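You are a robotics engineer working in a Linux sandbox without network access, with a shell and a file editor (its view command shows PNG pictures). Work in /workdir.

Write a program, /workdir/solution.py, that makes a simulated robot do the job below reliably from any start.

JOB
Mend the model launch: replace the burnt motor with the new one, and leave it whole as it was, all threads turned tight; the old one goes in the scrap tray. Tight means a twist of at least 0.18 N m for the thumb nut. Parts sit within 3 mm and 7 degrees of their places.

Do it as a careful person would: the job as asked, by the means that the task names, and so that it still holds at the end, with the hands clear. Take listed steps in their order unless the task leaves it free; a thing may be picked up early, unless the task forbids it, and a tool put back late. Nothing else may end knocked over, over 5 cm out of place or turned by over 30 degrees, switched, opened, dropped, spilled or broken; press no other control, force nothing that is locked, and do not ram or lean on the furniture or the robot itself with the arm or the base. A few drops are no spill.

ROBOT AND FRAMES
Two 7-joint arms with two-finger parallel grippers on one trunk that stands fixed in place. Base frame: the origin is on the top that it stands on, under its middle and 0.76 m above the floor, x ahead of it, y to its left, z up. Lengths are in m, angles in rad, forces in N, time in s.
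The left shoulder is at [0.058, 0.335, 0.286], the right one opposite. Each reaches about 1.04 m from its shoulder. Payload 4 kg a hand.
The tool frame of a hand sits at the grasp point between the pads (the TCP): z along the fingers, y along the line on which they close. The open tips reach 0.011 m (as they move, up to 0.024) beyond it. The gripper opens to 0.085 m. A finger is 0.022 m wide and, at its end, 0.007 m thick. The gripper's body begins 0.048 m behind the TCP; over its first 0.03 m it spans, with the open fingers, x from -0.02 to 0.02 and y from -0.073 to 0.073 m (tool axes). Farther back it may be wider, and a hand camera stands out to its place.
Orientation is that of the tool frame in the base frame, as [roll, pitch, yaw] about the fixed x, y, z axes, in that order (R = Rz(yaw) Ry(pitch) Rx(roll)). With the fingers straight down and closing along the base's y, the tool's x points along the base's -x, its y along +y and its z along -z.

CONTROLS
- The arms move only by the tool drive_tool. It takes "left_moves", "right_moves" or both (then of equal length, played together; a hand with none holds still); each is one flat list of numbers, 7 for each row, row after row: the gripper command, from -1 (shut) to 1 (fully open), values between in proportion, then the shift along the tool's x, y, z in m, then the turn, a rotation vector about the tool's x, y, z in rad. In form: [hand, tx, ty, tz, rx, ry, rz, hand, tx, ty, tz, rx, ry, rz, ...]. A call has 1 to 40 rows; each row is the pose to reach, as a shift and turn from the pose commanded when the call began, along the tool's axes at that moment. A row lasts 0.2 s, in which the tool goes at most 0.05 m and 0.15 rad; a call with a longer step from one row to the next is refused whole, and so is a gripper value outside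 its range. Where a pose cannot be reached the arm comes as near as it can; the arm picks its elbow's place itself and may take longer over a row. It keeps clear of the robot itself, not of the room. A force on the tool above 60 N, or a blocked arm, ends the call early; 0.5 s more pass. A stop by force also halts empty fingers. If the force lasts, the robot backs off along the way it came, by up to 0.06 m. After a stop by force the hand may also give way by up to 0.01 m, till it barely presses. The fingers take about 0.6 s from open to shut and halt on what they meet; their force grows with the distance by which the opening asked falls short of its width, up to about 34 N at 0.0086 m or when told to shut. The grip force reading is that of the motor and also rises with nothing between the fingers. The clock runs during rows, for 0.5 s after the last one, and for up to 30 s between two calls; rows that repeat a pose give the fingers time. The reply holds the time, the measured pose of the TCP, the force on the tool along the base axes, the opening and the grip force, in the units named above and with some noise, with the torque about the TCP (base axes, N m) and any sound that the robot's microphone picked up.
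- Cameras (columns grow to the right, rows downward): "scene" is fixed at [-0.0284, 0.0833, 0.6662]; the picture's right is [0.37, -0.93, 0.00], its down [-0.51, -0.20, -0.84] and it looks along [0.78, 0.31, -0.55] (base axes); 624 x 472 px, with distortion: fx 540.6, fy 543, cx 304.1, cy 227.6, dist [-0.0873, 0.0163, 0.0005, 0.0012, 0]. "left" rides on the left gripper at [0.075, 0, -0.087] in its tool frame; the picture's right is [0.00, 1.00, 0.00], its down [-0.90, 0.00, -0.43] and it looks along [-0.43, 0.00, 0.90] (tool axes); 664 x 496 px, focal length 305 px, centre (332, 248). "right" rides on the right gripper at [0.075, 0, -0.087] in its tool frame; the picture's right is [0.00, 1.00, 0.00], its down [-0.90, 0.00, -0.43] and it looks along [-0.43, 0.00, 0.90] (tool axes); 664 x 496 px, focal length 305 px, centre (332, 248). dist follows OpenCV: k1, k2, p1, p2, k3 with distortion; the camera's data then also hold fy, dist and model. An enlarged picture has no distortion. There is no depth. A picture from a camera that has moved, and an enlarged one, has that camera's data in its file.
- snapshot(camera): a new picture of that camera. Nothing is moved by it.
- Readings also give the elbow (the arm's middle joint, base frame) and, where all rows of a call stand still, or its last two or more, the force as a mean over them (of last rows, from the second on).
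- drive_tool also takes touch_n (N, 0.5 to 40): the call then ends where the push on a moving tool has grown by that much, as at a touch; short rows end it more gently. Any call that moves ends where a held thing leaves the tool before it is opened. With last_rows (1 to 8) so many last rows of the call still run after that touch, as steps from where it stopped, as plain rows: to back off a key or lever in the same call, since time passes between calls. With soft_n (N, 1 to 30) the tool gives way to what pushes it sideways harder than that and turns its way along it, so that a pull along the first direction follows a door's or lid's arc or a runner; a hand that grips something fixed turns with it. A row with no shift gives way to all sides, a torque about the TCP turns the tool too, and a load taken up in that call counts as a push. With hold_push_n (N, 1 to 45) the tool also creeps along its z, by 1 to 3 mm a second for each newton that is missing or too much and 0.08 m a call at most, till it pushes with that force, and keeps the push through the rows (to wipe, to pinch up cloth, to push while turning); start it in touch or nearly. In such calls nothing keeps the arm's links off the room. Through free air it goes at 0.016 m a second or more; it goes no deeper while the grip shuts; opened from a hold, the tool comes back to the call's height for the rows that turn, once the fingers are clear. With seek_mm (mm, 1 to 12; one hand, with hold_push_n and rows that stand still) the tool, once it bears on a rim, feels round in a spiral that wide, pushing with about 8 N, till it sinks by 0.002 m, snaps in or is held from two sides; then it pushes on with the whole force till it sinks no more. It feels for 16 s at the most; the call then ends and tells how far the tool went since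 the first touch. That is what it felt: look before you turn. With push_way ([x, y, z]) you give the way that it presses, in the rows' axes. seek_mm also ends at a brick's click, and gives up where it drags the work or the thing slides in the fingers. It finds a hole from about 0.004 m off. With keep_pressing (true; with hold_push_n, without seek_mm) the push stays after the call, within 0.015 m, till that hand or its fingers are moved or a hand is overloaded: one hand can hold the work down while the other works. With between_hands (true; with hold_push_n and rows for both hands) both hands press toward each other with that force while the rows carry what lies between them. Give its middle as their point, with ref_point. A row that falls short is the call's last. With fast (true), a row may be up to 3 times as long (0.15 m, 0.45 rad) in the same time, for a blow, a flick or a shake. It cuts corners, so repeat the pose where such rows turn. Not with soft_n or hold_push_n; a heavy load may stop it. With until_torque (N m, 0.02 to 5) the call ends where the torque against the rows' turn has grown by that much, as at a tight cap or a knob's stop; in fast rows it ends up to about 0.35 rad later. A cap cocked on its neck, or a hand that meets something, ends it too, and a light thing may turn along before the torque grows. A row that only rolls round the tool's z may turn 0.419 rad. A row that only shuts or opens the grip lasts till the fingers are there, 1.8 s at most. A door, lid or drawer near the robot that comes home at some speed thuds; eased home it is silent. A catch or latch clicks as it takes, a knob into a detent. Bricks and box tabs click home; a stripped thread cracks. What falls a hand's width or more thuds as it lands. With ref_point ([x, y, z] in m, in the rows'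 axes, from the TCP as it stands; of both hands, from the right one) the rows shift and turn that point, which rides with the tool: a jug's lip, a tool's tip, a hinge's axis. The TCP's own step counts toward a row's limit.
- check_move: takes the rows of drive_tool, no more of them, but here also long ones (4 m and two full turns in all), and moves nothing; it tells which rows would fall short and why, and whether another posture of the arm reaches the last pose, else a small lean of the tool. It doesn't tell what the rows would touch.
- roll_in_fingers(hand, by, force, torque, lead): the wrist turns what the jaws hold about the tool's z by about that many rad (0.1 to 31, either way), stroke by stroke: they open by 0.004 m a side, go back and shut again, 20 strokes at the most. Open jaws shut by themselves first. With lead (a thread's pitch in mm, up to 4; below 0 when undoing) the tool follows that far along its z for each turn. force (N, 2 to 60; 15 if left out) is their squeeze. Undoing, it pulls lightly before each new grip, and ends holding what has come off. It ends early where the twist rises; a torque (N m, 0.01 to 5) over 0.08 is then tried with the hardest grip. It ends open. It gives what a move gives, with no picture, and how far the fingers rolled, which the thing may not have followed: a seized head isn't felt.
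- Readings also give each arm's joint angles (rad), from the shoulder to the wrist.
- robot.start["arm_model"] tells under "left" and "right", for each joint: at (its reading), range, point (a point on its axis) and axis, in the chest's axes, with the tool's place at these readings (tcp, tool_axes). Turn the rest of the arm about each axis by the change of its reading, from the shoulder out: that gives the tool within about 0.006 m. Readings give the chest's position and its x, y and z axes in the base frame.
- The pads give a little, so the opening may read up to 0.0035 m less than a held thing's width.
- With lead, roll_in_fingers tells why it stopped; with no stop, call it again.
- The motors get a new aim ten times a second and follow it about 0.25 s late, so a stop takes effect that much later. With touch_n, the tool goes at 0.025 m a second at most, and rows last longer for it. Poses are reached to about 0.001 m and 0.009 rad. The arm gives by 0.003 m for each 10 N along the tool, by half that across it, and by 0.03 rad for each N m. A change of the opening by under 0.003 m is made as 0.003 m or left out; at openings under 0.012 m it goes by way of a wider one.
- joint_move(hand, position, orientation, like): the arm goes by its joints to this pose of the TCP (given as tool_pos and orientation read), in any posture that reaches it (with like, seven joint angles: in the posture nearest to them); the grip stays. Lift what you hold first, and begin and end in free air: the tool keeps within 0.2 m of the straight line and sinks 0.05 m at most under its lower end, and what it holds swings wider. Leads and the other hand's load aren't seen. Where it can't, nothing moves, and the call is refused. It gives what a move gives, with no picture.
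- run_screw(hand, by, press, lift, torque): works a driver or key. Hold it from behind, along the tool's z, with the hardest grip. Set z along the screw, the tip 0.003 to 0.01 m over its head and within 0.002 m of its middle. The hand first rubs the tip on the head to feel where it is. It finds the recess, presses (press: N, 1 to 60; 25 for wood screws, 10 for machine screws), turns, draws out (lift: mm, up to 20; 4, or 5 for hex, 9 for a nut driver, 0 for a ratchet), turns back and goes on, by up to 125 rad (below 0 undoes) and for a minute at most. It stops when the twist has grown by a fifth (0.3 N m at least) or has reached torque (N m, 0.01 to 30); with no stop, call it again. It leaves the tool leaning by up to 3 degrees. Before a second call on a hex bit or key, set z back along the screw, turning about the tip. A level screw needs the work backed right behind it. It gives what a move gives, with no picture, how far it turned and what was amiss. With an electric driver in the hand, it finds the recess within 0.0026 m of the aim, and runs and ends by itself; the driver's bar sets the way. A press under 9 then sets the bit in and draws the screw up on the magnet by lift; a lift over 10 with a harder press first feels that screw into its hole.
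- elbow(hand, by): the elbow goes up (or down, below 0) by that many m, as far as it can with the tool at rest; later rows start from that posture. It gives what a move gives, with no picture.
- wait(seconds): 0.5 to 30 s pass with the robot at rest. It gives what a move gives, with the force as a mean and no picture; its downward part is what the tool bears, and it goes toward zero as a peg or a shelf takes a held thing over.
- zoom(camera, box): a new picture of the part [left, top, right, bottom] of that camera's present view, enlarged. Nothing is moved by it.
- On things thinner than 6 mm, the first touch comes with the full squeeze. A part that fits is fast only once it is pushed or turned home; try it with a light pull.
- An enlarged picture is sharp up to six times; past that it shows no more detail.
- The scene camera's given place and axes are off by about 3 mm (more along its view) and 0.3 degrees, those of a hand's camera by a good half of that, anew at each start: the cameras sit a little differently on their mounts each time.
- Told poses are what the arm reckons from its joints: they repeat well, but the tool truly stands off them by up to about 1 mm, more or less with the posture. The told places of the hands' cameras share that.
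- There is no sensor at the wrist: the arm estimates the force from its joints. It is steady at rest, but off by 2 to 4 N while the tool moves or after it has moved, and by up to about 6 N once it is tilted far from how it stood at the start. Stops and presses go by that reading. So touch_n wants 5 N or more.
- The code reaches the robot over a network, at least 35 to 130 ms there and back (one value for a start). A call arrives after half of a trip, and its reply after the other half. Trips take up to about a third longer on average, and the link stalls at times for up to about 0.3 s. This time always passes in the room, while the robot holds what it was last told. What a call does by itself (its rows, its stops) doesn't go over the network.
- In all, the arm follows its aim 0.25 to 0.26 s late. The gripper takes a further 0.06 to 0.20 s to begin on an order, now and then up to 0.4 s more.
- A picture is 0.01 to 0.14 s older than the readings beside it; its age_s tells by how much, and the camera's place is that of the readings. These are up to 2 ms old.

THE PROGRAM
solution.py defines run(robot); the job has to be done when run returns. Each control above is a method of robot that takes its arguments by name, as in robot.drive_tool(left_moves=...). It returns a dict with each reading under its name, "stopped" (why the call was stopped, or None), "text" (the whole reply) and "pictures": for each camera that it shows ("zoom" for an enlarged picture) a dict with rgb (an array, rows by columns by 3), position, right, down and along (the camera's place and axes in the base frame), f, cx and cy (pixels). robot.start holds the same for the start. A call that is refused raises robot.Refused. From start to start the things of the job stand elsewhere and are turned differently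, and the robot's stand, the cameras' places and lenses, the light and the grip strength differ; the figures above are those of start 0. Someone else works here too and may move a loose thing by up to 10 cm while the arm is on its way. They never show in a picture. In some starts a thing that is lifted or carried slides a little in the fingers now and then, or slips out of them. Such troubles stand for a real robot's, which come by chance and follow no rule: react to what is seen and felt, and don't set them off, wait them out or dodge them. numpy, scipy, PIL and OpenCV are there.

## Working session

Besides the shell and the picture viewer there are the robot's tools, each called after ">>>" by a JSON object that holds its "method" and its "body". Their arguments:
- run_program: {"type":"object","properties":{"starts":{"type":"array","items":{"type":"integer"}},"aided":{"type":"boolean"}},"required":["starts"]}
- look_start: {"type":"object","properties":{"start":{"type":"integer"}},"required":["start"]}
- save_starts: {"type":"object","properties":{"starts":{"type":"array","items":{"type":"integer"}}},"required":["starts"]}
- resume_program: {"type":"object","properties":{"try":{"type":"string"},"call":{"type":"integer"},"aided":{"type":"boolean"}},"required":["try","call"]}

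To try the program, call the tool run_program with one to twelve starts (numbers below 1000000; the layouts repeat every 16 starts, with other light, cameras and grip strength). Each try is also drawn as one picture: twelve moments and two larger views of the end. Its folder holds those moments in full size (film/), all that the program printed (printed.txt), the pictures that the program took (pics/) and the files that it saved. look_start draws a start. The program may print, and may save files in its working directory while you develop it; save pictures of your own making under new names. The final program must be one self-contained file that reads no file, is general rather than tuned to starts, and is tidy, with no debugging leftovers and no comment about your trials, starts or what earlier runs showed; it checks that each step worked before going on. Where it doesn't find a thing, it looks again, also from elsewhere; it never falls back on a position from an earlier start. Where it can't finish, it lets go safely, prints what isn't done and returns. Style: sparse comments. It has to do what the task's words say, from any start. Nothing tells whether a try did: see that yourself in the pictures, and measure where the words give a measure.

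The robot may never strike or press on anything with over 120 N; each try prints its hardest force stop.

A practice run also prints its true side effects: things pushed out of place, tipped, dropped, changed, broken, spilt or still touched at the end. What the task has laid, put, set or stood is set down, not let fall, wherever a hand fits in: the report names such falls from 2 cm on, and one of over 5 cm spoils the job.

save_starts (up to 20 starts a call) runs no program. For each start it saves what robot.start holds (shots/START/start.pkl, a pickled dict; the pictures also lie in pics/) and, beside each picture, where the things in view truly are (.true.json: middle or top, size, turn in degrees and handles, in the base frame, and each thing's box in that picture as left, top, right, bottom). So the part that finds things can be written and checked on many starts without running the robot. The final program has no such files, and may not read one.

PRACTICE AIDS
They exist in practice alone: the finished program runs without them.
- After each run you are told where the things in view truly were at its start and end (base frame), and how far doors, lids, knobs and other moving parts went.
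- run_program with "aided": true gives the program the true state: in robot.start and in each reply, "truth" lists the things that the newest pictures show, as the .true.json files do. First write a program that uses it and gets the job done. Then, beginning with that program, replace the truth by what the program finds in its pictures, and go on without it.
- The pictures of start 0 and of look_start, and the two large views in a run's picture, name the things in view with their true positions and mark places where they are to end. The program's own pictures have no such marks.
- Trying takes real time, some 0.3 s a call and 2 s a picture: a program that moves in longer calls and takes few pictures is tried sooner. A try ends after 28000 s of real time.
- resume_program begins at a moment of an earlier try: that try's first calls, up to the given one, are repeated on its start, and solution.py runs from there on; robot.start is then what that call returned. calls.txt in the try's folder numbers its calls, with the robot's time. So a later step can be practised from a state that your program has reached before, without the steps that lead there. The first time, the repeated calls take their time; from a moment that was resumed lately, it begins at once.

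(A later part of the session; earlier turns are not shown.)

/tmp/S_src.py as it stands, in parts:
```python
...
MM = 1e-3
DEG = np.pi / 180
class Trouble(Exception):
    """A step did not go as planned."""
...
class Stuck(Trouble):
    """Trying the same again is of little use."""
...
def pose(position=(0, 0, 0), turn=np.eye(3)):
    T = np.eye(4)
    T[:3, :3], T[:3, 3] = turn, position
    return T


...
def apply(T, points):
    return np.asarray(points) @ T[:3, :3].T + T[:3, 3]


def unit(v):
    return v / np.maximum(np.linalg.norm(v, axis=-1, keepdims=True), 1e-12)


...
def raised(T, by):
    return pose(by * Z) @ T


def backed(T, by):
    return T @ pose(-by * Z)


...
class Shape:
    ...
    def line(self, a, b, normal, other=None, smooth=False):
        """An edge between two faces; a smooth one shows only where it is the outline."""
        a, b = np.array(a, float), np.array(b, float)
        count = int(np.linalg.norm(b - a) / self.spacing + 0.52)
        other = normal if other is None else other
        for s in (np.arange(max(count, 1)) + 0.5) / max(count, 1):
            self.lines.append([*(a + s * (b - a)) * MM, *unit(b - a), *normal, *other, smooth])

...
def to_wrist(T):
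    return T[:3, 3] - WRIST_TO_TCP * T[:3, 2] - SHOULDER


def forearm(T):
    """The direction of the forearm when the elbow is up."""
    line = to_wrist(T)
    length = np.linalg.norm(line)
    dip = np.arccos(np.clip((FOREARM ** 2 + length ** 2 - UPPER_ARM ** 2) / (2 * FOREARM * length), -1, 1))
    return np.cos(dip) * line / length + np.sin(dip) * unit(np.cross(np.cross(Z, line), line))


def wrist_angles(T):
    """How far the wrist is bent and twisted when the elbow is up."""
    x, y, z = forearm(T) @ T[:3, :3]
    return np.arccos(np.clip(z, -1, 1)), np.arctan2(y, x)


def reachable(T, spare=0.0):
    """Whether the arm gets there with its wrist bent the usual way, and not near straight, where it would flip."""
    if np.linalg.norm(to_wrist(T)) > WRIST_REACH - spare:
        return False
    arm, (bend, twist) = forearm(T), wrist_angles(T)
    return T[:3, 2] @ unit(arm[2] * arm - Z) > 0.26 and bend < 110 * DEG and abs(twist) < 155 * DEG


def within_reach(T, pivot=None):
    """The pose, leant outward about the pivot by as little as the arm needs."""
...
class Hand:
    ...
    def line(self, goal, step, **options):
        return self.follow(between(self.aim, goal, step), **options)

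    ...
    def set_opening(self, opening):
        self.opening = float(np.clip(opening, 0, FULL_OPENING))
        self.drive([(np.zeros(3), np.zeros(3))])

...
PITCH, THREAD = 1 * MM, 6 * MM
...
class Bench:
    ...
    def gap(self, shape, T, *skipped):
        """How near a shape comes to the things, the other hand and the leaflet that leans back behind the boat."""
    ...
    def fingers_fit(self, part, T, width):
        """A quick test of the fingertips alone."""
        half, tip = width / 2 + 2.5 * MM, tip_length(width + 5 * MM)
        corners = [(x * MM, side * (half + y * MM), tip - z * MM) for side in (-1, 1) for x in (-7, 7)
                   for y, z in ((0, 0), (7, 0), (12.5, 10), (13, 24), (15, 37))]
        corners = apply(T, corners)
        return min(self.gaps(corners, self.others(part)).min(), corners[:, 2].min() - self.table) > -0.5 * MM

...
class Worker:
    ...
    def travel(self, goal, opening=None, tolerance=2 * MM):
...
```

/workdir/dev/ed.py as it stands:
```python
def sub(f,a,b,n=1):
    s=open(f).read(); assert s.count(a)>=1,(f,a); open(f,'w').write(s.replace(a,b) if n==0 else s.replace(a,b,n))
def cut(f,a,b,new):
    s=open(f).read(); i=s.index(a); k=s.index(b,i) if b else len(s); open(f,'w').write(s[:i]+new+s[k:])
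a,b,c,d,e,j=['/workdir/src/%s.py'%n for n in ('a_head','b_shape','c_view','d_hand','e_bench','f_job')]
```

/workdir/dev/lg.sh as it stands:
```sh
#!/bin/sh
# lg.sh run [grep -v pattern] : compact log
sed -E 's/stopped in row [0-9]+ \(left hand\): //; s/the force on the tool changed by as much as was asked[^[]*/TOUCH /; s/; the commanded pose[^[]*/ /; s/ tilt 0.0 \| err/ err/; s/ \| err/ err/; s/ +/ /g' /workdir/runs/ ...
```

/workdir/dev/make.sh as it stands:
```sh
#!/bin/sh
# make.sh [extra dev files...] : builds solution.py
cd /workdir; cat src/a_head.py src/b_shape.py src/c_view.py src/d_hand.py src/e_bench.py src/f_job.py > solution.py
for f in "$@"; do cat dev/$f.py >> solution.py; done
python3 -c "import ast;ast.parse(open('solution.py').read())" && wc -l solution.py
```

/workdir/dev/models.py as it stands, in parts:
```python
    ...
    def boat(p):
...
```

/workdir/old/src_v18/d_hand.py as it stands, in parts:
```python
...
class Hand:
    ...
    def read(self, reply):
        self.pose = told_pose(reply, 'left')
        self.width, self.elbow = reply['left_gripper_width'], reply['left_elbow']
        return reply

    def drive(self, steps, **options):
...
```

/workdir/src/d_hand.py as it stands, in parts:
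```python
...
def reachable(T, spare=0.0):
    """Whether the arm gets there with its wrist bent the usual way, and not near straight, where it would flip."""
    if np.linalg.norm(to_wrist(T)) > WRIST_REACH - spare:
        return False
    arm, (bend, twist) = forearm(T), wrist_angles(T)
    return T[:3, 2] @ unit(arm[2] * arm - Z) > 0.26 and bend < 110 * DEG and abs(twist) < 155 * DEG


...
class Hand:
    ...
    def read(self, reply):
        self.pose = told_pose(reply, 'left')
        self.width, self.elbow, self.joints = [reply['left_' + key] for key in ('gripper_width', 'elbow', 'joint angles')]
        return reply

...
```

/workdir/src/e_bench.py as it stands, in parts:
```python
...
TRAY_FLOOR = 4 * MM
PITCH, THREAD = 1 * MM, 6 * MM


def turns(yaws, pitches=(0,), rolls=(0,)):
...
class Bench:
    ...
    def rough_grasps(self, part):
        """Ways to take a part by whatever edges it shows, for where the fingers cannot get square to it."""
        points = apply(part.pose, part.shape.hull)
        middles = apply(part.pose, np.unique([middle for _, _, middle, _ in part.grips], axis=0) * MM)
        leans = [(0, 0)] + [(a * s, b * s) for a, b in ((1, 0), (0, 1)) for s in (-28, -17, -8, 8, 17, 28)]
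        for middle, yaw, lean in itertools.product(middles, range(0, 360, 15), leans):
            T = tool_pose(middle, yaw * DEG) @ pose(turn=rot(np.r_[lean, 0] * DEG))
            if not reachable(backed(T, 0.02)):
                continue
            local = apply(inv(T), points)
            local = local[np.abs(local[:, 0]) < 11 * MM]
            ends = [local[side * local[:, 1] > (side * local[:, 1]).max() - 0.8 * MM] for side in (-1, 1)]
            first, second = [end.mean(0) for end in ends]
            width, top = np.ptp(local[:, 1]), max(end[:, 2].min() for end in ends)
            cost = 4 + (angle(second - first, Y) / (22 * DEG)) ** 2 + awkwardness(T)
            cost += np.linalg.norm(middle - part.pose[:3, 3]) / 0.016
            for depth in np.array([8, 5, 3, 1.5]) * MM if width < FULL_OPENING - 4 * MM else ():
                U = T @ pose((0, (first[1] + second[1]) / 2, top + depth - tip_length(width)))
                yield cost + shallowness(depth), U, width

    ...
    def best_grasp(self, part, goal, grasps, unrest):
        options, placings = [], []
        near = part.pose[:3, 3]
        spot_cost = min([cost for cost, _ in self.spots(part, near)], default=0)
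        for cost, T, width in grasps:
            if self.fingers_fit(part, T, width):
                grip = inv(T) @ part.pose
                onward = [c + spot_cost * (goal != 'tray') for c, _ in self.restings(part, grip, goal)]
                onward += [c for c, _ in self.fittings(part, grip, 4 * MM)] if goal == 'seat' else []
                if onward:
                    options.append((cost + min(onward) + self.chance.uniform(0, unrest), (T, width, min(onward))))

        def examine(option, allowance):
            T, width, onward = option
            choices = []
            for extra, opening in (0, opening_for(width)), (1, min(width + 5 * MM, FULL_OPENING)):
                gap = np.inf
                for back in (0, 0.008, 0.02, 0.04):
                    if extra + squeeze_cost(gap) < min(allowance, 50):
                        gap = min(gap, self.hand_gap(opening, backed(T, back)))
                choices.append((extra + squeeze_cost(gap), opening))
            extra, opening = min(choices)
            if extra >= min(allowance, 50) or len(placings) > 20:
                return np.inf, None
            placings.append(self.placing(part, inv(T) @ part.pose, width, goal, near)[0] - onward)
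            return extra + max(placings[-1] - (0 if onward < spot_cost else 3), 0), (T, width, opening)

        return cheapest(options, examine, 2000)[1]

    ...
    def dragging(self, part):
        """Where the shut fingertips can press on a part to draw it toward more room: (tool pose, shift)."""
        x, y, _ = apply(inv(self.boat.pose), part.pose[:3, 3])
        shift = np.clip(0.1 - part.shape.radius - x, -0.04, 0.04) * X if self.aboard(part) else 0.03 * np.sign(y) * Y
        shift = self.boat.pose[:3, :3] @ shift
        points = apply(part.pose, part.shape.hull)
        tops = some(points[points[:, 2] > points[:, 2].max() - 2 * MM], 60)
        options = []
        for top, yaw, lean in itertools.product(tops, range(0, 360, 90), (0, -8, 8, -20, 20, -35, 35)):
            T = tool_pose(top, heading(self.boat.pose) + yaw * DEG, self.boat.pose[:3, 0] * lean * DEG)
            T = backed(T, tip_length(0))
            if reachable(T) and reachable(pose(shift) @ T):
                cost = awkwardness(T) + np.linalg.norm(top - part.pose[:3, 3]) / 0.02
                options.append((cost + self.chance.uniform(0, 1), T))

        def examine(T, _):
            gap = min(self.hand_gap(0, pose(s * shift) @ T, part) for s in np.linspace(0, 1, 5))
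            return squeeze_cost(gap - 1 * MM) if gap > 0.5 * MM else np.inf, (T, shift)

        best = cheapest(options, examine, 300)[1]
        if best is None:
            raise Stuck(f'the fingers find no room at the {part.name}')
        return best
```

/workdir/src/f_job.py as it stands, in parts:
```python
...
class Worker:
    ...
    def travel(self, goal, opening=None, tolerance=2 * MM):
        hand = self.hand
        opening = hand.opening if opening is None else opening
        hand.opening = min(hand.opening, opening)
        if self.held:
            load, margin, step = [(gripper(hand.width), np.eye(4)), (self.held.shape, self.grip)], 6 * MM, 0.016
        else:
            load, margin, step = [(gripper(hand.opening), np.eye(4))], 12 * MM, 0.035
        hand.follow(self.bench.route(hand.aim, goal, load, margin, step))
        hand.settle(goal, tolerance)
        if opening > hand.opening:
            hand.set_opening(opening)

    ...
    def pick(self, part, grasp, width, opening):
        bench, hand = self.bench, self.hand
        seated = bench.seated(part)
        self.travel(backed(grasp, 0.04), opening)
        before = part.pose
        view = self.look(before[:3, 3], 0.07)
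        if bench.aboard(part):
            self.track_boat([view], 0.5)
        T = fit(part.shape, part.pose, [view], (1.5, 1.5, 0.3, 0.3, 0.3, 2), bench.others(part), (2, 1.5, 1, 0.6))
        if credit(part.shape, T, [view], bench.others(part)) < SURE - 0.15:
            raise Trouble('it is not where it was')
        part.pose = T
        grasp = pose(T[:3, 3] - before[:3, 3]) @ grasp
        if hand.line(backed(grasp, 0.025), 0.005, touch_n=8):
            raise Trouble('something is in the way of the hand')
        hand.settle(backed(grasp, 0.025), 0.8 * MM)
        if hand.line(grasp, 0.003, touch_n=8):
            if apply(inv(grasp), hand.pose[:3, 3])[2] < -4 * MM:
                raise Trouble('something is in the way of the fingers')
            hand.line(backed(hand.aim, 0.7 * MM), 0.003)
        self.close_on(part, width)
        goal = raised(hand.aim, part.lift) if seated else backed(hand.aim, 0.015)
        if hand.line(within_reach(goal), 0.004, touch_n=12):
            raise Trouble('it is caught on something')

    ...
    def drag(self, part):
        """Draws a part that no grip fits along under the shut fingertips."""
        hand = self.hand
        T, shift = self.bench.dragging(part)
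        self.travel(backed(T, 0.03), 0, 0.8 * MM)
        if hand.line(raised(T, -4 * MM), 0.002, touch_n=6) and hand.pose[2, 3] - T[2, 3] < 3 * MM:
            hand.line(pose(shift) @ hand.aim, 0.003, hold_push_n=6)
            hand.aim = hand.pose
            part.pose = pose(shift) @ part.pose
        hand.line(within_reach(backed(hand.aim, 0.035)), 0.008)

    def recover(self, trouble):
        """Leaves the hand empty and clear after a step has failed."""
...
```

```bash
cd /workdir && cat dev/drill.py && export OMP_NUM_THREADS=1 OPENBLAS_NUM_THREADS=1 && python3 - <<'EOF'
import sys; sys.path.insert(0,'dev')
from ed import *
sub(d,"""    arm, (bend, twist) = forearm(T), wrist_angles(T)
    return T[:3, 2] @ unit(arm[2] * arm - Z) > 0.26 and bend < 110 * DEG and abs(twist) < 155 * DEG""",
"""    inward = np.cross(unit(np.cross(Z, to_wrist(T))), forearm(T))
    bend, twist = wrist_angles(T)
    return T[:3, 2] @ inward > 0.26 and bend < 110 * DEG and abs(twist) < 155 * DEG""")
sub(d,"""        self.width, self.elbow, self.joints = [reply['left_' + key] for key in ('gripper_width', 'elbow', 'joint angles')]
""","""        self.width, self.elbow = reply['left_gripper_width'], reply['left_elbow']
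        self.joints = reply['left_joint angles']
""")
sub(e,"""            if self.fingers_fit(part, T, width):
""","""            if self.fingers_fit(part, T, width) and reachable(backed(T, APPROACH), -7 * MM):
""")
sub(e,"for depth in np.array([8, 5, 3, 1.5]) * MM","for depth in np.array([8, 5, 3.2]) * MM")
sub(e,"for back in (0, 0.008, 0.02, 0.04):","for back in (0, 0.008, 0.02, APPROACH):")
sub(j,"self.travel(backed(grasp, 0.04), opening)","self.travel(backed(grasp, APPROACH), opening)")
sub(e,"""PITCH, THREAD = 1 * MM, 6 * MM
""","""PITCH, THREAD = 1 * MM, 6 * MM
APPROACH = 0.04
""")
sub(j,"""        hand = self.hand
        hand.set_opening(0)
        if not min(size""","""        hand = self.hand
        height = hand.pose[2, 3]
        for opening in np.arange(width - 9 * MM, 0.03, -9 * MM):
            hand.set_opening(opening)
            if hand.pose[2, 3] - height > 2.5 * MM:
                raise Trouble('the fingertips bear on something')
            if hand.width > opening + 3 * MM:
                break
        hand.set_opening(0)
        if not min(size""")
cut(j,"        if hand.line(raised(T, -4 * MM), 0.002, touch_n=6) and","        hand.line(within_reach(backed(hand.aim, 0.035)), 0.008)\n\n    def recover",
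"""        if hand.line(raised(T, -4 * MM), 0.002, touch_n=6) and hand.pose[2, 3] - T[2, 3] < 3 * MM:
            hand.line(raised(hand.aim, -1.7 * MM), 0.002)
            hand.line(pose(shift) @ hand.aim, 0.003, touch_n=12)
            part.pose = pose(shift) @ part.pose
""")
sub(e,"""        shift = self.boat.pose[:3, :3] @ shift
        points = apply(part.pose, part.shape.hull)
""","""        shift = self.boat.pose[:3, :3] @ shift
        gaps = np.array([self.gap(part.shape, pose(s * shift) @ part.pose, part) for s in np.arange(9) / 8])
        shift = shift * np.cumprod(gaps[1:] > min(gaps[0], 0) - 2 * MM).mean()
        points = apply(part.pose, part.shape.hull)
""")
sub(e,"""        if best is None:
            raise Stuck(f'the fingers""","""        if best is None or np.linalg.norm(shift) < 0.009:
            raise Stuck(f'the fingers""")
EOF
grep -n "drag" runs/02[4-6]*/log.txt | head -20; cat dev/t_stuck.py
```

```text
# ================= dev only: deliberate drops to practise the recovery
_DR = dict(rng=None, count={}, goal=None)
_follow, _put, _travel = Hand.follow, Worker.put, Worker.travel
def _put2(w, goal):
    _DR['goal'] = goal
    try: return _put(w, goal)
    finally: _DR['goal'] = None
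def _follow2(h, path, **o):
    w = _ST['worker']
    if _DR['rng'] is None: _DR['rng'] = np.random.default_rng(int(w.robot.start['pictures']['left']['rgb'].sum()))
    rng = _DR['rng']
    if w.held and _DR['goal'] and not o and len(path) > 3:
        key = w.held.name, _DR['goal']
        if _DR['count'].get(key, 0) < (2 if w.held is w.bench.nut else 1) and rng.random() < 0.85:
            _DR['count'][key] = _DR['count'].get(key, 0) + 1
            ys = np.array([abs(apply(inv(w.bench.boat.pose), T[:3, 3])[1]) for T in path])
            p = np.where(ys < 0.06, 4.0, 1.0); k = rng.choice(len(path), p=p / p.sum())
            k = max(k - 1, 0)
            if k: _follow(h, path[:k])
            h.opening = min(h.width + 0.012, FULL_OPENING)
            _follow(h, path[k:k + 3])
            _log('DRILL drop', w.held.name, _mm(apply(inv(w.bench.boat.pose), h.pose[:3, 3])))
            raise Dropped('drill')
    return _follow(h, path, **o)
Hand.follow, Worker.put = _follow2, _put2
runs/024_start132/log.txt:15: 320.5 #26    drag motor clamp
runs/024_start132/log.txt:16: 320.5 #26     dragging -> (709.7 449.2 57.9) lean 0 wrist [  68. -101.] (40.0 -1.0 0.0) gap 3.4 
runs/026_start144/log.txt:35: 294.5 #142   drag thumb nut
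runs/026_start144/log.txt:36: 294.5 #142    dragging -> (715.8 451.7 72.9) lean 8 wrist [ 64. -20.] (38.3 -11.4 0.0) gap 3.5 
runs/026_start144/log.txt:40: 316.9 #152   drag thumb nut
runs/026_start144/log.txt:41: 316.9 #152    dragging -> (709.3 453.9 73.3) lean 8 wrist [ 63. -20.] (38.3 -11.4 0.0) gap 3.3 
runs/026_start144/log.txt:56: 385.0 #180   drag thumb nut
runs/026_start144/log.txt:57: 385.0 #180    dragging -> (710.2 448.8 71.8) lean 20 wrist [56. -5.] (38.3 -11.5 0.0) gap 4.7 
runs/026_start144/log.txt:72: 455.8 #214   drag thumb nut
runs/026_start144/log.txt:73: 455.8 #214    dragging -> (710.7 453.4 73.6) lean 8 wrist [ 63. -20.] (38.3 -11.4 0.0) gap 3.1 
runs/026_start144/log.txt:100: 561.7 #268   drag motor clamp
runs/026_start144/log.txt:101: 561.7 #268    dragging -> (719.2 439.4 85.1) lean 8 wrist [66. 71.] (38.3 -11.4 -0.0) gap 6.9 
runs/026_start144/log.txt:105: 590.7 #277   drag motor clamp
runs/026_start144/log.txt:106: 590.7 #277    dragging -> (708.9 449.1 81.6) lean 0 wrist [ 71. -27.] (38.3 -11.4 0.0) gap 8.0 
runs/026_start152/log.txt:58: 312.5 #165   drag motor clamp
runs/026_start152/log.txt:59: 312.5 #165    dragging -> (716.1 435.9 59.9) lean 0 wrist [69. 74.] (39.7 -5.1 0.0) gap 2.4 
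runs/026_start154/log.txt:64: 341.0 #168   drag motor clamp
runs/026_start154/log.txt:65: 341.0 #168    dragging -> (685.0 503.1 68.8) lean 8 wrist [ 77. -40.] (37.5 -14.0 0.0) gap 5.8 
# t_stuck.py run n thing goal : plan from the state at picture n
from common import *
S=setup(ALL); run,n,name,goal=sys.argv[1],int(sys.argv[2]),sys.argv[3],sys.argv[4]; D=load(run)
first=[d['n'] for d in D][:2]; n=[d['n'] for d in D if d['n']<=n][-1]
w,N,vs,ds=replay(S,run,first+[n],D); b=w.bench; b.map_table(vs[:2]); th=N[name]
print('in boat',S.apply(S.inv(b.boat.pose),th.pose[:3,3])*1e3)
for u in (0,2,4):
    t0=time.time()
    if not (r:=b.plan(th,goal,u)):
        T,sh=b.dragging(th); print('drag',S.apply(S.inv(b.boat.pose),S.apply(T,[0,0,.024]))*1e3,round(S.lean_of(T)/S.DEG),sh*1e3,b.hand_gap(0,T,th)*1e3,f'{time.time()-t0:.1f}s'); continue
    try: T,wd,op=r; print('closing in boat',(b.boat.pose[:3,:3].T@T[:3,1]).round(2),'lean',round(S.lean_of(T)/S.DEG),'w',round(wd*1e3,1),round(op*1e3,1),'gap',round(b.hand_gap(op,T)*1e3,1),'grip',((S.inv(T)@th.pose)[:3,3]*1e3).round(1),f'{time.time()-t0:.1f}s',b.placing(th,S.inv(T)@th.pose,wd,goal,th.pose[:3,3])[1][1])
    except S.Trouble as e: print(e)
```

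```bash
cd /workdir && export OMP_NUM_THREADS=1 OPENBLAS_NUM_THREADS=1 && dev/make.sh hooks drill && cd dev && (python3 t_stuck.py 026_start144 142 "thumb nut" table; python3 t_stuck.py 026_start152 165 "motor clamp" table ) 2>&1 | tail -12 & cd /workdir/dev; sleep 1; (python3 t_stuck.py 026_start154 168 "motor clamp" table; python3 t_stuck.py 026_start144 268 "motor clamp" table) 2>&1 | tail -12; wait; /workdir/dev/lg.sh 026_start144 150 | sed -n 25,75p
```

```text
1786 solution.py
Traceback (most recent call last):
  File "/workdir/dev/t_stuck.py", line 10, in <module>
    T,sh=b.dragging(th); print('drag',S.apply(S.inv(b.boat.pose),S.apply(T,[0,0,.024]))*1e3,round(S.lean_of(T)/S.DEG),sh*1e3,b.hand_gap(0,T,th)*1e3,f'{time.time()-t0:.1f}s'); continue
         ~~~~~~~~~~^^^^
  File "/tmp/S_src.py", line 1155, in dragging
    raise Stuck(f'the fingers find no room at the {part.name}')
S.Stuck: the fingers find no room at the thumb nut
Traceback (most recent call last):
  File "/workdir/dev/t_stuck.py", line 6, in <module>
    print('in boat',S.apply(S.inv(b.boat.pose),th.pose[:3,3])*1e3)
                                               ~~~~~~~^^^^^^
TypeError: 'NoneType' object is not subscriptable
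in boat [  5.72 -36.11  56.07]
closing in boat [ 0.99 -0.17 -0.  ] lean 8 w 80.9 85.0 gap 0.3 grip [-2.   0.  19.2] 6.4s table
closing in boat [-0.99  0.17  0.  ] lean 8 w 80.9 85.0 gap 0.3 grip [ 2.   0.  19.2] 3.1s table
closing in boat [-0.99  0.17  0.  ] lean 8 w 80.9 85.0 gap 0.3 grip [ 2.   0.  19.2] 3.6s table
Traceback (most recent call last):
  File "/workdir/dev/t_stuck.py", line 6, in <module>
    print('in boat',S.apply(S.inv(b.boat.pose),th.pose[:3,3])*1e3)
                                               ~~~~~~~^^^^^^
TypeError: 'NoneType' object is not subscriptable
 260.1 #121 locate thumb nut
 267.8 #126 track_boat -> True n2 0.87 at (720.6 479.9 -20.4) yaw -16.6 err (-0.3 0.4 -0.4) tyaw -17.0 ttilt 0 
 267.8 #126 spot -> 0.73 at (712.2 462.9 38.9) yaw 36.2 tilt 179.4 err (-0.8 -0.2 -0.6) tyaw 7.0 ttilt 180 
 267.8 #126 pick thumb nut (705.6 451.4 63.7) lean 28 wrist [42. 88.] width 27 open 36 gap -0.3
 275.3 #128 track_boat -> True n1 0.86 at (721.4 480.0 -19.4) yaw -16.6 err (0.5 0.5 0.6) tyaw -17.0 ttilt 0 
thumb nut: the fingers missed it
 283.8 #135 recover Trouble('the fingers missed it')
 286.9 #137 locate thumb nut
 294.5 #142 track_boat -> True n2 0.67 at (721.3 480.2 -19.5) yaw -16.6 err (-0.6 0.7 0.5) tyaw -17.0 ttilt 0 
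 294.5 #142 spot -> 0.86 at (715.2 461.6 38.6) yaw 35.8 tilt 179.7 err (-0.8 0.6 -0.9) tyaw 6.0 ttilt 180 
 294.5 #142 drag thumb nut
 294.5 #142 dragging -> (715.8 451.7 72.9) lean 8 wrist [ 64. -20.] (38.3 -11.4 0.0) gap 3.5 
 310.2 #147 locate thumb nut
 316.9 #152 track_boat -> True n2 0.78 at (721.0 480.2 -19.7) yaw -16.6 err (-0.9 0.7 0.3) tyaw -17.0 ttilt 0 
 316.9 #152 spot -> 0.86 at (715.1 461.9 39.0) yaw 35.7 tilt 179.6 err (-0.8 0.8 -0.5) tyaw 6.0 ttilt 180 
 316.9 #152 drag thumb nut
 316.9 #152 dragging -> (709.3 453.9 73.3) lean 8 wrist [ 63. -20.] (38.3 -11.4 0.0) gap 3.3 
 330.6 #154 STOP drive_tool TOUCH [0.7097, 0.4528, 0.0734] [-0.8, 0.0, -1.2] [0.077, 1.04, 0.517, 1.0, -0.356, 1.119, 0.63] 
 334.0 #155 STOP drive_tool None [0.7481, 0.4428, 0.0612] [-2.2, -1.7, 1.5] [0.049, 1.155, 0.51, 0.763, -0.361, 1.234, 0.562] left joints allow a turn
 335.6 #156 locate thumb nut
 343.0 #161 track_boat -> True n2 0.87 at (721.0 480.2 -19.8) yaw -16.6 err (-0.9 0.7 0.2) tyaw -17.0 ttilt 0 
 343.0 #161 spot -> 0.39 at (755.4 471.1 77.7) yaw -125.3 tilt 113.2 err (38.7 8.9 36.7) tyaw 10.0 ttilt 180 
 356.5 #167 track_boat -> True n3 0.76 at (720.9 480.2 -19.9) yaw -16.7 err (-1.0 0.6 0.1) tyaw -17.0 ttilt 0 
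 356.5 #167 spot -> 0.80 at (715.3 460.7 39.4) yaw -20.3 tilt 179.5 err (-0.7 0.7 -0.1) tyaw 10.0 ttilt 180 
 356.5 #167 pick thumb nut (708.5 449.0 64.8) lean 28 wrist [42. 88.] width 27 open 36 gap 0.7
 368.0 #169 track_boat -> True n1 0.88 at (720.5 480.7 -20.1) yaw -16.6 err (-1.4 1.2 -0.1) tyaw -17.0 ttilt 0 
thumb nut: the fingers missed it
 374.4 #173 recover Trouble('the fingers missed it')
 377.5 #175 locate thumb nut
 385.0 #180 track_boat -> True n2 0.80 at (721.3 480.3 -20.2) yaw -16.7 err (-0.6 0.8 -0.2) tyaw -17.0 ttilt 0 
 385.0 #180 spot -> 0.85 at (713.3 463.4 38.7) yaw -29.2 tilt 179.5 err (-0.7 0.4 -0.8) tyaw 1.0 ttilt 180 
 385.0 #180 drag thumb nut
 385.0 #180 dragging -> (710.2 448.8 71.8) lean 20 wrist [56. -5.] (38.3 -11.5 0.0) gap 4.7 
 402.3 #186 STOP drive_tool TOUCH [0.7094, 0.4478, 0.0721] [1.5, -2.1, 1.6] [0.22, 1.016, 0.55, 1.147, -0.164, 0.927, 0.443] 
 405.7 #187 STOP drive_tool None [0.7488, 0.4403, 0.0611] [-1.9, 0.1, -0.1] [0.187, 1.117, 0.539, 0.93, -0.171, 1.038, 0.408] left joints allow a turn
 407.4 #188 locate thumb nut
 414.3 #193 track_boat -> True n2 0.86 at (721.2 480.4 -20.2) yaw -16.6 err (-0.8 0.9 -0.2) tyaw -17.0 ttilt 0 
 414.3 #193 spot -> 0.47 at (756.2 475.7 77.6) yaw -172.3 tilt 88.4 err (41.9 16.1 35.5) tyaw 6.0 ttilt 180 
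 426.9 #199 track_boat -> True n3 0.73 at (720.8 479.6 -20.2) yaw -16.7 err (-1.1 0.1 -0.2) tyaw -17.0 ttilt 0 
 426.9 #199 spot -> 0.81 at (715.2 462.0 40.1) yaw -143.6 tilt 179.8 err (0.2 0.0 0.6) tyaw 6.0 ttilt 180 
 426.9 #199 pick thumb nut (708.6 450.6 64.9) lean 28 wrist [ 42. -92.] width 27 open 32 gap -0.2
 437.2 #201 track_boat -> True n1 0.81 at (721.0 480.4 -20.0) yaw -16.6 err (-0.9 0.9 -0.0) tyaw -17.0 ttilt 0 
thumb nut: the fingers missed it
 445.0 #207 recover Trouble('the fingers missed it')
 448.5 #209 locate thumb nut
 455.8 #214 track_boat -> True n2 0.86 at (721.3 479.9 -20.1) yaw -16.5 err (-0.7 0.4 -0.1) tyaw -17.0 ttilt 0 
 455.8 #214 spot -> 0.86 at (715.2 462.4 39.4) yaw 5.5 tilt 179.6 err (-0.8 0.4 -0.1) tyaw 4.0 ttilt 180 
 455.8 #214 drag thumb nut
 455.8 #214 dragging -> (710.7 453.4 73.6) lean 8 wrist [ 63. -20.] (38.3 -11.4 0.0) gap 3.1 
 473.2 #219 STOP drive_tool TOUCH [0.7119, 0.4531, 0.0734] [-0.1, -1.0, -0.4] [0.054, 1.037, 0.459, 0.99, -0.3, 1.114, 0.597] 
 476.6 #220 STOP drive_tool None [0.7491, 0.4426, 0.0597] [-2.1, -3.5, 1.5] [0.035, 1.15, 0.452, 0.766, -0.305, 1.216, 0.538] left joints allow a turn
```

>>> {"method": "run_program", "body": {"starts": [156,157,158,159,160,161,162,163,164,165,166,167], "aided": true}}

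```text
start 156: the program ran to its end; ended at 987 s after 475 calls; force stops 0; side effects: none; picture: runs/027_start156/film.png
truly, at the start (base frame, m): launch hull middle [0.71, 0.462, 0.03], turned -4.0 degrees; new motor middle [0.608, 0.34, -0.008], turned -119.0 degrees; motor clamp middle [0.699, 0.462, 0.062], turned -4.0 degrees; thumb nut middle [0.694, 0.463, 0.075], turned -4.0 degrees; burnt motor middle [0.738, 0.46, 0.045], turned -4.0 degrees; scrap tray top [0.895, 0.293, -0.016], turned 37.0 degrees; launch leaflet middle [0.736, 0.737, 0.113], turned 2.0 degrees
truly, at the end (base frame, m): launch hull middle [0.71, 0.462, 0.03], turned -4.0 degrees; new motor middle [0.738, 0.461, 0.045], turned -4.0 degrees; motor clamp middle [0.699, 0.463, 0.062], turned -5.0 degrees; thumb nut middle [0.694, 0.463, 0.075], turned -22.0 degrees; burnt motor middle [0.893, 0.284, -0.001], turned -109.0 degrees; scrap tray top [0.895, 0.293, -0.016], turned 37.0 degrees; launch leaflet middle [0.736, 0.737, 0.113], turned 2.0 degrees
thumb nut: drill / motor clamp: drill / burnt motor: drill / new motor: drill / motor clamp: drill / thumb nut: drill / thumb nut: drill / The launch is mended.

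start 157: the program ran to its end; ended at 960 s after 477 calls; force stops 0; side effects: none; picture: runs/027_start157/film.png
truly, at the start (base frame, m): launch hull middle [0.744, 0.46, 0.03], turned 6.0 degrees; new motor middle [0.597, 0.303, -0.008], turned 7.0 degrees; motor clamp middle [0.734, 0.459, 0.062], turned 6.0 degrees; thumb nut middle [0.729, 0.458, 0.075], turned 6.0 degrees; burnt motor middle [0.772, 0.463, 0.045], turned 6.0 degrees; scrap tray top [0.743, 0.293, -0.016], turned -81.0 degrees; launch leaflet middle [0.745, 0.742, 0.113], turned 4.0 degrees
truly, at the end (base frame, m): launch hull middle [0.744, 0.46, 0.03], turned 6.0 degrees; new motor middle [0.772, 0.464, 0.045], turned 6.0 degrees; motor clamp middle [0.734, 0.459, 0.062], turned 7.0 degrees; thumb nut middle [0.729, 0.459, 0.075], turned 17.0 degrees; burnt motor middle [0.752, 0.289, -0.004], turned -9.0 degrees; scrap tray top [0.745, 0.291, -0.016], turned -82.0 degrees; launch leaflet middle [0.745, 0.742, 0.113], turned 4.0 degrees
thumb nut: drill / motor clamp: drill / burnt motor: drill / new motor: the part slipped out of the fingers / motor clamp: drill / thumb nut: drill / thumb nut: drill / The launch is mended.

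start 158: the program ran to its end; ended at 978 s after 440 calls; force stops 0; side effects: none; picture: runs/027_start158/film.png
truly, at the start (base frame, m): launch hull middle [0.73, 0.502, 0.03], turned -5.0 degrees; new motor middle [0.569, 0.276, -0.008], turned -27.0 degrees; motor clamp middle [0.719, 0.503, 0.062], turned -5.0 degrees; thumb nut middle [0.714, 0.503, 0.075], turned -5.0 degrees; burnt motor middle [0.758, 0.5, 0.045], turned -5.0 degrees; scrap tray top [0.897, 0.333, -0.016], turned -155.0 degrees
truly, at the end (base frame, m): launch hull middle [0.73, 0.502, 0.03], turned -5.0 degrees; new motor middle [0.758, 0.5, 0.045], turned -5.0 degrees; motor clamp middle [0.719, 0.503, 0.062], turned -5.0 degrees; thumb nut middle [0.714, 0.503, 0.075], turned -25.0 degrees; burnt motor middle [0.904, 0.333, -0.004], turned -5.0 degrees; scrap tray top [0.897, 0.333, -0.016], turned -155.0 degrees
thumb nut: drill / motor clamp: drill / new motor: drill / motor clamp: drill / thumb nut: drill / thumb nut: drill / The launch is mended.

start 159: the program ran to its end; ended at 1281 s after 582 calls; force stops 0; side effects: none; picture: runs/027_start159/film.png
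truly, at the start (base frame, m): launch hull middle [0.728, 0.471, 0.03], turned -12.0 degrees; new motor middle [0.728, 0.288, -0.008], turned -103.0 degrees; motor clamp middle [0.717, 0.473, 0.062], turned -12.0 degrees; thumb nut middle [0.712, 0.475, 0.075], turned -12.0 degrees; burnt motor middle [0.755, 0.465, 0.045], turned -12.0 degrees; scrap tray top [0.594, 0.287, -0.016], turned 162.0 degrees
truly, at the end (base frame, m): launch hull middle [0.728, 0.471, 0.03], turned -12.0 degrees; new motor middle [0.755, 0.466, 0.045], turned -13.0 degrees; motor clamp middle [0.718, 0.473, 0.062], turned -12.0 degrees; thumb nut middle [0.712, 0.475, 0.075], turned 2.0 degrees; burnt motor middle [0.596, 0.279, -0.001], turned -58.0 degrees; scrap tray top [0.594, 0.287, -0.016], turned 162.0 degrees
motor clamp: drill / motor clamp: the part slipped out of the fingers / burnt motor: drill / new motor: drill / motor clamp: drill / motor clamp: it is not where it was / thumb nut: drill / thumb nut: the part slipped out of the fingers / thumb nut: drill / thumb nut: the part slipped out of the fingers / The launch is mended.

start 160: the program ran to its end; ended at 1238 s after 573 calls; force stops 0; side effects: none; picture: runs/027_start160/film.png
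truly, at the start (base frame, m): launch hull middle [0.736, 0.475, 0.03], turned -17.0 degrees; new motor middle [0.61, 0.273, -0.008], turned -23.0 degrees; motor clamp middle [0.726, 0.478, 0.062], turned -17.0 degrees; thumb nut middle [0.721, 0.48, 0.075], turned -17.0 degrees; burnt motor middle [0.763, 0.467, 0.045], turned -17.0 degrees; scrap tray top [0.853, 0.287, -0.016], turned -4.0 degrees
truly, at the end (base frame, m): launch hull middle [0.736, 0.476, 0.03], turned -17.0 degrees; new motor middle [0.763, 0.467, 0.045], turned -17.0 degrees; motor clamp middle [0.725, 0.478, 0.062], turned -17.0 degrees; thumb nut middle [0.721, 0.48, 0.075], turned -155.0 degrees; burnt motor middle [0.849, 0.292, -0.004], turned 133.0 degrees; scrap tray top [0.853, 0.287, -0.016], turned -4.0 degrees
thumb nut: drill / thumb nut: drill / motor clamp: drill / burnt motor: drill / new motor: drill / motor clamp: it is not where it was / motor clamp: drill / thumb nut: drill / thumb nut: drill / The launch is mended.

start 161: the program ran to its end; ended at 949 s after 475 calls; force stops 0; side effects: none; picture: runs/027_start161/film.png
truly, at the start (base frame, m): launch hull middle [0.724, 0.462, 0.03], turned -17.0 degrees; new motor middle [0.608, 0.294, -0.008], turned 66.0 degrees; motor clamp middle [0.714, 0.465, 0.062], turned -17.0 degrees; thumb nut middle [0.709, 0.466, 0.075], turned -17.0 degrees; burnt motor middle [0.751, 0.454, 0.045], turned -17.0 degrees; scrap tray top [0.834, 0.275, -0.016], turned 12.0 degrees
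truly, at the end (base frame, m): launch hull middle [0.724, 0.462, 0.03], turned -17.0 degrees; new motor middle [0.751, 0.454, 0.045], turned -17.0 degrees; motor clamp middle [0.714, 0.465, 0.062], turned -17.0 degrees; thumb nut middle [0.709, 0.467, 0.075], turned -70.0 degrees; burnt motor middle [0.842, 0.276, -0.004], turned -2.0 degrees; scrap tray top [0.834, 0.275, -0.016], turned 12.0 degrees
thumb nut: drill / thumb nut: drill / motor clamp: drill / burnt motor: drill / new motor: drill / motor clamp: drill / thumb nut: drill / thumb nut: drill / The launch is mended.

start 162: the program ran to its end; ended at 1063 s after 544 calls; force stops 0; side effects: none; picture: runs/027_start162/film.png
truly, at the start (base frame, m): launch hull middle [0.751, 0.453, 0.03], turned 2.0 degrees; new motor middle [0.628, 0.283, -0.008], turned 114.0 degrees; motor clamp middle [0.74, 0.453, 0.062], turned 2.0 degrees; thumb nut middle [0.735, 0.453, 0.075], turned 2.0 degrees; burnt motor middle [0.779, 0.454, 0.045], turned 2.0 degrees; scrap tray top [0.891, 0.291, -0.016], turned -27.0 degrees
truly, at the end (base frame, m): launch hull middle [0.751, 0.453, 0.03], turned 2.0 degrees; new motor middle [0.779, 0.454, 0.045], turned 2.0 degrees; motor clamp middle [0.741, 0.453, 0.062], turned 2.0 degrees; thumb nut middle [0.735, 0.453, 0.075], turned -17.0 degrees; burnt motor middle [0.897, 0.285, -0.001], turned -45.0 degrees; scrap tray top [0.891, 0.291, -0.016], turned -27.0 degrees
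thumb nut: drill / thumb nut: drill / burnt motor: drill / new motor: drill / motor clamp: the fingers missed it / motor clamp: drill / thumb nut: drill / thumb nut: drill / The launch is mended.

start 163: the program ran to its end; ended at 1060 s after 506 calls; force stops 0; side effects: none; picture: runs/027_start163/film.png
truly, at the start (base frame, m): launch hull middle [0.701, 0.458, 0.03], turned -7.0 degrees; new motor middle [0.689, 0.306, -0.008], turned -126.0 degrees; motor clamp middle [0.69, 0.459, 0.062], turned -7.0 degrees; thumb nut middle [0.685, 0.46, 0.075], turned -7.0 degrees; burnt motor middle [0.729, 0.454, 0.045], turned -7.0 degrees; scrap tray top [0.836, 0.274, -0.016], turned -10.0 degrees
truly, at the end (base frame, m): launch hull middle [0.701, 0.458, 0.03], turned -7.0 degrees; new motor middle [0.728, 0.455, 0.045], turned -7.0 degrees; motor clamp middle [0.69, 0.46, 0.062], turned -8.0 degrees; thumb nut middle [0.685, 0.46, 0.075], turned 65.0 degrees; burnt motor middle [0.845, 0.273, -0.004], turned -7.0 degrees; scrap tray top [0.836, 0.274, -0.016], turned -10.0 degrees
thumb nut: drill / thumb nut: drill / motor clamp: drill / burnt motor: drill / new motor: it is not where it was / new motor: drill / motor clamp: drill / thumb nut: drill / The launch is mended.

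start 164: the program ran to its end; ended at 1173 s after 518 calls; force stops 0; side effects: none; picture: runs/027_start164/film.png
truly, at the start (base frame, m): launch hull middle [0.74, 0.482, 0.03], turned -2.0 degrees; new motor middle [0.615, 0.358, -0.008], turned 112.0 degrees; motor clamp middle [0.729, 0.482, 0.062], turned -2.0 degrees; thumb nut middle [0.724, 0.482, 0.075], turned -2.0 degrees; burnt motor middle [0.767, 0.481, 0.045], turned -2.0 degrees; scrap tray top [0.761, 0.316, -0.016], turned -63.0 degrees; launch leaflet middle [0.734, 0.736, 0.113], turned -1.0 degrees; scrap tray middle [0.761, 0.316, -0.006], turned -63.0 degrees
truly, at the end (base frame, m): launch hull middle [0.739, 0.482, 0.03], turned -2.0 degrees; new motor middle [0.767, 0.481, 0.045], turned -2.0 degrees; motor clamp middle [0.729, 0.483, 0.062], turned -1.0 degrees; thumb nut middle [0.723, 0.482, 0.075], turned -29.0 degrees; burnt motor middle [0.769, 0.313, -0.004], turned 0.0 degrees; scrap tray top [0.763, 0.312, -0.016], turned -61.0 degrees; launch leaflet middle [0.734, 0.736, 0.113], turned -1.0 degrees
thumb nut: drill / thumb nut: drill / motor clamp: drill / burnt motor: drill / new motor: drill / motor clamp: drill / thumb nut: drill / thumb nut: drill / thumb nut: it is not where it was / thumb nut: it is not where it was / The launch is mended.

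start 165: the program ran to its end; ended at 942 s after 398 calls; force stops 0; side effects: none; picture: runs/027_start165/film.png
truly, at the start (base frame, m): launch hull middle [0.732, 0.474, 0.03], turned -4.0 degrees; new motor middle [0.62, 0.332, -0.008], turned -64.0 degrees; motor clamp middle [0.721, 0.474, 0.062], turned -4.0 degrees; thumb nut middle [0.716, 0.475, 0.075], turned -4.0 degrees; burnt motor middle [0.759, 0.472, 0.045], turned -4.0 degrees; scrap tray top [0.747, 0.33, -0.016], turned -178.0 degrees
truly, at the end (base frame, m): launch hull middle [0.729, 0.472, 0.03], turned -4.0 degrees; new motor middle [0.757, 0.47, 0.045], turned -4.0 degrees; motor clamp middle [0.717, 0.473, 0.062], turned -4.0 degrees; thumb nut middle [0.713, 0.473, 0.075], turned 5.0 degrees; burnt motor middle [0.755, 0.327, -0.001], turned -4.0 degrees; scrap tray top [0.747, 0.33, -0.016], turned -178.0 degrees
thumb nut: drill / thumb nut: drill / motor clamp: drill / motor clamp: the part slipped out of the fingers / burnt motor: drill / new motor: drill / thumb nut: drill / The launch is mended.

start 166: the program ran to its end; ended at 1021 s after 482 calls; force stops 0; side effects: none; picture: runs/027_start166/film.png
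truly, at the start (base frame, m): launch hull middle [0.699, 0.459, 0.03], turned 15.0 degrees; new motor middle [0.612, 0.268, -0.008], turned -159.0 degrees; motor clamp middle [0.688, 0.456, 0.062], turned 15.0 degrees; thumb nut middle [0.683, 0.454, 0.075], turned 15.0 degrees; burnt motor middle [0.725, 0.466, 0.045], turned 15.0 degrees; scrap tray top [0.754, 0.28, -0.016], turned -5.0 degrees
truly, at the end (base frame, m): launch hull middle [0.698, 0.458, 0.03], turned 15.0 degrees; new motor middle [0.725, 0.465, 0.045], turned 15.0 degrees; motor clamp middle [0.688, 0.456, 0.062], turned 15.0 degrees; thumb nut middle [0.683, 0.454, 0.075], turned -65.0 degrees; burnt motor middle [0.747, 0.284, -0.004], turned 150.0 degrees; scrap tray top [0.754, 0.28, -0.016], turned -5.0 degrees
thumb nut: the part slipped out of the fingers / motor clamp: drill / burnt motor: drill / new motor: it is not where it was / motor clamp: drill / thumb nut: drill / thumb nut: the part slipped out of the fingers / thumb nut: drill / The launch is mended.

start 167: the program ran to its end; ended at 1461 s after 623 calls; force stops 0; side effects: none; picture: runs/027_start167/film.png
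truly, at the start (base frame, m): launch hull middle [0.736, 0.496, 0.03], turned 3.0 degrees; new motor middle [0.624, 0.276, -0.008], turned -105.0 degrees; motor clamp middle [0.725, 0.495, 0.062], turned 3.0 degrees; thumb nut middle [0.72, 0.495, 0.075], turned 3.0 degrees; burnt motor middle [0.763, 0.498, 0.045], turned 3.0 degrees; scrap tray top [0.799, 0.318, -0.016], turned 141.0 degrees
truly, at the end (base frame, m): launch hull middle [0.726, 0.492, 0.03], turned -4.0 degrees; new motor middle [0.754, 0.49, 0.045], turned -4.0 degrees; motor clamp middle [0.715, 0.493, 0.062], turned -4.0 degrees; thumb nut middle [0.71, 0.493, 0.075], turned -56.0 degrees; burnt motor middle [0.807, 0.318, -0.004], turned 4.0 degrees; scrap tray top [0.799, 0.318, -0.016], turned 141.0 degrees
thumb nut: drill / motor clamp: drill / motor clamp: the fingertips bear on something / motor clamp: the part slipped out of the fingers / burnt motor: drill / new motor: drill / motor clamp: drill / motor clamp: the part slipped out of the fingers / motor clamp: the fingertips bear on something / thumb nut: drill / thumb nut: drill / The launch is mended.
```

```bash
cd /workdir && cat runs/02[67]*/readings.txt | awk -F'] ' '{print $NF}' | sort | uniq -c | sort -rn | head; dev/lg.sh 027_start167 150 | grep -v "track_boat\|locate" | sed -n 12,75p
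```

```text
   9753 
 171.6 #80 recover Dropped('drill')
 183.6 #89 spot -> 0.94 at (723.2 386.5 -15.3) yaw -165.8 tilt 180.0 err (0.2 0.5 -0.8) tyaw 46.0 ttilt 180 
 183.6 #89 bring motor clamp -> table ========
 191.2 #93 spot -> 1.02 at (724.4 495.2 62.1) yaw 3.5 err (-0.6 0.2 0.1) tyaw 3.0 ttilt 0 
 191.2 #93 pick motor clamp (724.4 495.2 79.1) lean 0 wrist [ 76. -10.] width 20 open 29 gap 2.9
 204.4 #98 close_on -> width 20.1 grip (0.2 0.0 17.4) credit 0.92 
 206.4 #99 put table
 206.4 #100 feel_grip -> True grip (0.0 -0.0 17.0) at (724.7 495.8 88.0) yaw 3.6 tilt 0.1 err (-0.3 -0.2 -0.0) tyaw 4.0 ttilt 0 
 211.8 #102 DRILL drop motor clamp (-27.8 -27.4 135.9)
motor clamp: drill
 211.8 #102 recover Dropped('drill')
 224.7 #111 spot -> 0.92 at (712.8 461.9 31.0) yaw 1.7 tilt 0.2 err (-0.2 -0.1 -0.0) tyaw 2.0 ttilt 0 
 224.7 #111 drag motor clamp
 224.7 #111 dragging -> (710.1 462.6 59.7) lean 8 wrist [72. 76.] (39.9 2.6 0.0) gap 2.7 
 240.6 #113 STOP drive_tool TOUCH [0.7111, 0.4628, 0.0608] [-1.4, -2.3, 1.5] [-0.143, 1.115, 0.367, 0.826, -0.485, 1.3, -1.169] 
 253.5 #121 spot -> 0.96 at (750.1 463.7 30.1) yaw 1.6 tilt 0.8 err (0.1 -0.3 -0.9) tyaw 2.0 ttilt 0 
 253.5 #121 pick motor clamp (750.1 465.9 45.3) lean 8 wrist [ 82. -105.] width 81 open 85 gap 1.3
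motor clamp: the fingertips bear on something
 277.4 #129 recover Trouble('the fingertips bear on something')
 285.0 #135 spot -> 0.83 at (749.6 464.1 31.5) yaw 2.0 tilt 0.5 err (0.6 0.1 0.5) tyaw 2.0 ttilt 0 
 285.0 #135 pick motor clamp (749.6 463.6 41.3) lean 5 wrist [ 75. -95.] width 80 open 85 gap 1.3
 300.8 #140 STOP drive_tool the held thing left the tool [0.7517, 0.4635, 0.0532] [-0.9, -1.1, 3.3] [-0.145, 1.211, 0.045, 0.588, 0.042, 1.328, 1.688]
motor clamp: the part slipped out of the fingers
 300.8 #140 recover Dropped('the part slipped out of the fingers')
 309.0 #147 spot -> 0.89 at (747.1 463.6 30.8) yaw 1.8 tilt 179.2 err (0.1 -0.4 -0.2) tyaw 2.0 ttilt 0 
 309.0 #147 pick motor clamp (747.1 461.9 40.4) lean 17 wrist [71. 95.] width 80 open 85 gap 1.1
 327.6 #157 close_on -> width 80.1 grip (-1.5 0.0 12.7) credit 0.96 
 329.0 #158 put table
 329.0 #159 feel_grip -> True grip (-1.8 -0.1 14.1) at (747.4 460.3 41.8) yaw 1.9 tilt 179.8 err (-0.6 -0.7 -0.2) tyaw 2.0 ttilt 0 
 336.7 #161 lower -> True aim (658.3 363.1 -1.2) lean 17 wrist [31. 74.] off (-0.1 0.2 -0.4) 
 345.1 #167 spot -> 1.06 at (659.9 365.6 -15.6) yaw -40.9 tilt 180.0 err (-0.1 0.6 -0.6) tyaw -41.0 ttilt 0 
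 345.1 #167 bring burnt motor -> tray ========
 353.3 #171 spot -> 0.77 at (755.8 497.2 44.9) yaw 2.6 err (-0.7 -0.4 -1.1) tyaw 3.0 ttilt 0 
 353.3 #171 pick burnt motor (754.4 497.2 61.5) lean 5 wrist [ 70. -11.] width 30 open 39 gap 1.1
 368.9 #180 close_on -> width 29.6 grip (0.4 0.0 16.2) credit 0.66 
 370.6 #181 put tray
 370.6 #182 feel_grip -> True grip (0.7 -0.0 15.0) at (756.3 497.3 65.9) yaw 2.8 tilt 1.1 err (-0.2 -0.3 0.1) tyaw 3.0 ttilt 0 
 372.6 #183 DRILL drop burnt motor (40.1 -33.5 114.7)
burnt motor: drill
 372.6 #183 recover Dropped('drill')
 385.5 #192 spot -> 0.72 at (755.6 497.5 45.4) yaw 4.5 err (-1.0 0.0 -0.6) tyaw 4.0 ttilt 0 [18s]
 385.5 #192 pick burnt motor (755.6 497.5 62.1) lean 0 wrist [84. -9.] width 30 open 39 gap 1.3
 417.9 #201 close_on -> width 29.6 grip (0.4 0.0 16.1) credit 0.59 
 419.7 #202 put tray
 419.7 #203 feel_grip -> True grip (0.5 -0.0 16.2) at (756.6 496.6 65.5) yaw 4.5 tilt 1.9 err (0.1 0.2 0.7) tyaw 4.0 ttilt 1 
 430.1 #207 lower -> True aim (796.9 317.9 13.2) lean 4 wrist [75. 5.] off (0.3 0.2 0.3) 
 439.2 #214 spot -> 0.87 at (798.4 317.7 -5.9) yaw 3.7 err (-1.1 0.1 -1.9) tyaw 4.0 ttilt 0 
 439.2 #214 bring new motor -> seat ========
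 447.4 #218 spot -> 0.90 at (625.6 284.0 -8.8) yaw -104.8 err (-0.3 0.8 -0.8) tyaw -105.0 ttilt 0 
 447.4 #218 pick new motor (626.0 285.4 7.8) lean 5 wrist [ 49. -107.] width 30 open 39 gap 4.4
 460.4 #223 close_on -> width 29.9 grip (0.1 0.0 17.3) credit 0.74 
 461.9 #224 put seat
 461.9 #225 feel_grip -> True grip (0.1 -0.0 16.9) at (626.7 286.1 6.8) yaw -104.8 tilt 1.1 err (-0.2 -0.2 -0.0) tyaw -105.0 ttilt 0 
 468.7 #227 DRILL drop new motor (21.5 -18.0 133.4)
new motor: drill
 468.7 #227 recover Dropped('drill')
 480.6 #236 spot -> 0.22 at (803.5 384.4 -28.9) yaw 50.0 tilt 71.5 err (101.2 -71.0 -85.4) tyaw -152.0 ttilt 90 [12s]
 501.4 #242 spot -> 0.22 at (807.0 365.3 1.6) yaw -42.5 tilt 92.4 err (104.8 -100.1 -57.0) tyaw -152.0 ttilt 90 [13s]
 523.1 #248 spot -> 0.31 at (800.3 378.7 -9.9) yaw 19.5 tilt 54.4 err (100.0 -80.0 -62.6) tyaw -152.0 ttilt 90 [15s]
 547.6 #254 spot -> 0.19 at (778.8 382.7 33.4) yaw 155.1 tilt 54.1 err (66.1 -75.6 -25.8) tyaw -152.0 ttilt 90 [17s]
 573.7 #260 spot -> 0.63 at (707.0 461.2 46.2) yaw -164.0 tilt 90.1 err (-0.1 0.2 -1.3) tyaw -152.0 ttilt 90 [14s]
 595.4 #266 spot -> 0.50 at (706.6 461.5 45.8) yaw -148.2 tilt 90.3 err (-0.5 0.5 -1.7) tyaw -152.0 ttilt 90 [15s]
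 619.2 #272 spot -> 0.42 at (788.9 439.7 73.5) yaw -17.9 tilt 130.0 err (88.4 -23.4 15.3) tyaw -152.0 ttilt 90 [11s]
 639.5 #278 spot -> 0.20 at (782.3 410.0 69.6) yaw 134.4 tilt 91.7 err (70.4 -46.0 17.4) tyaw -152.0 ttilt 90 [16s]
```

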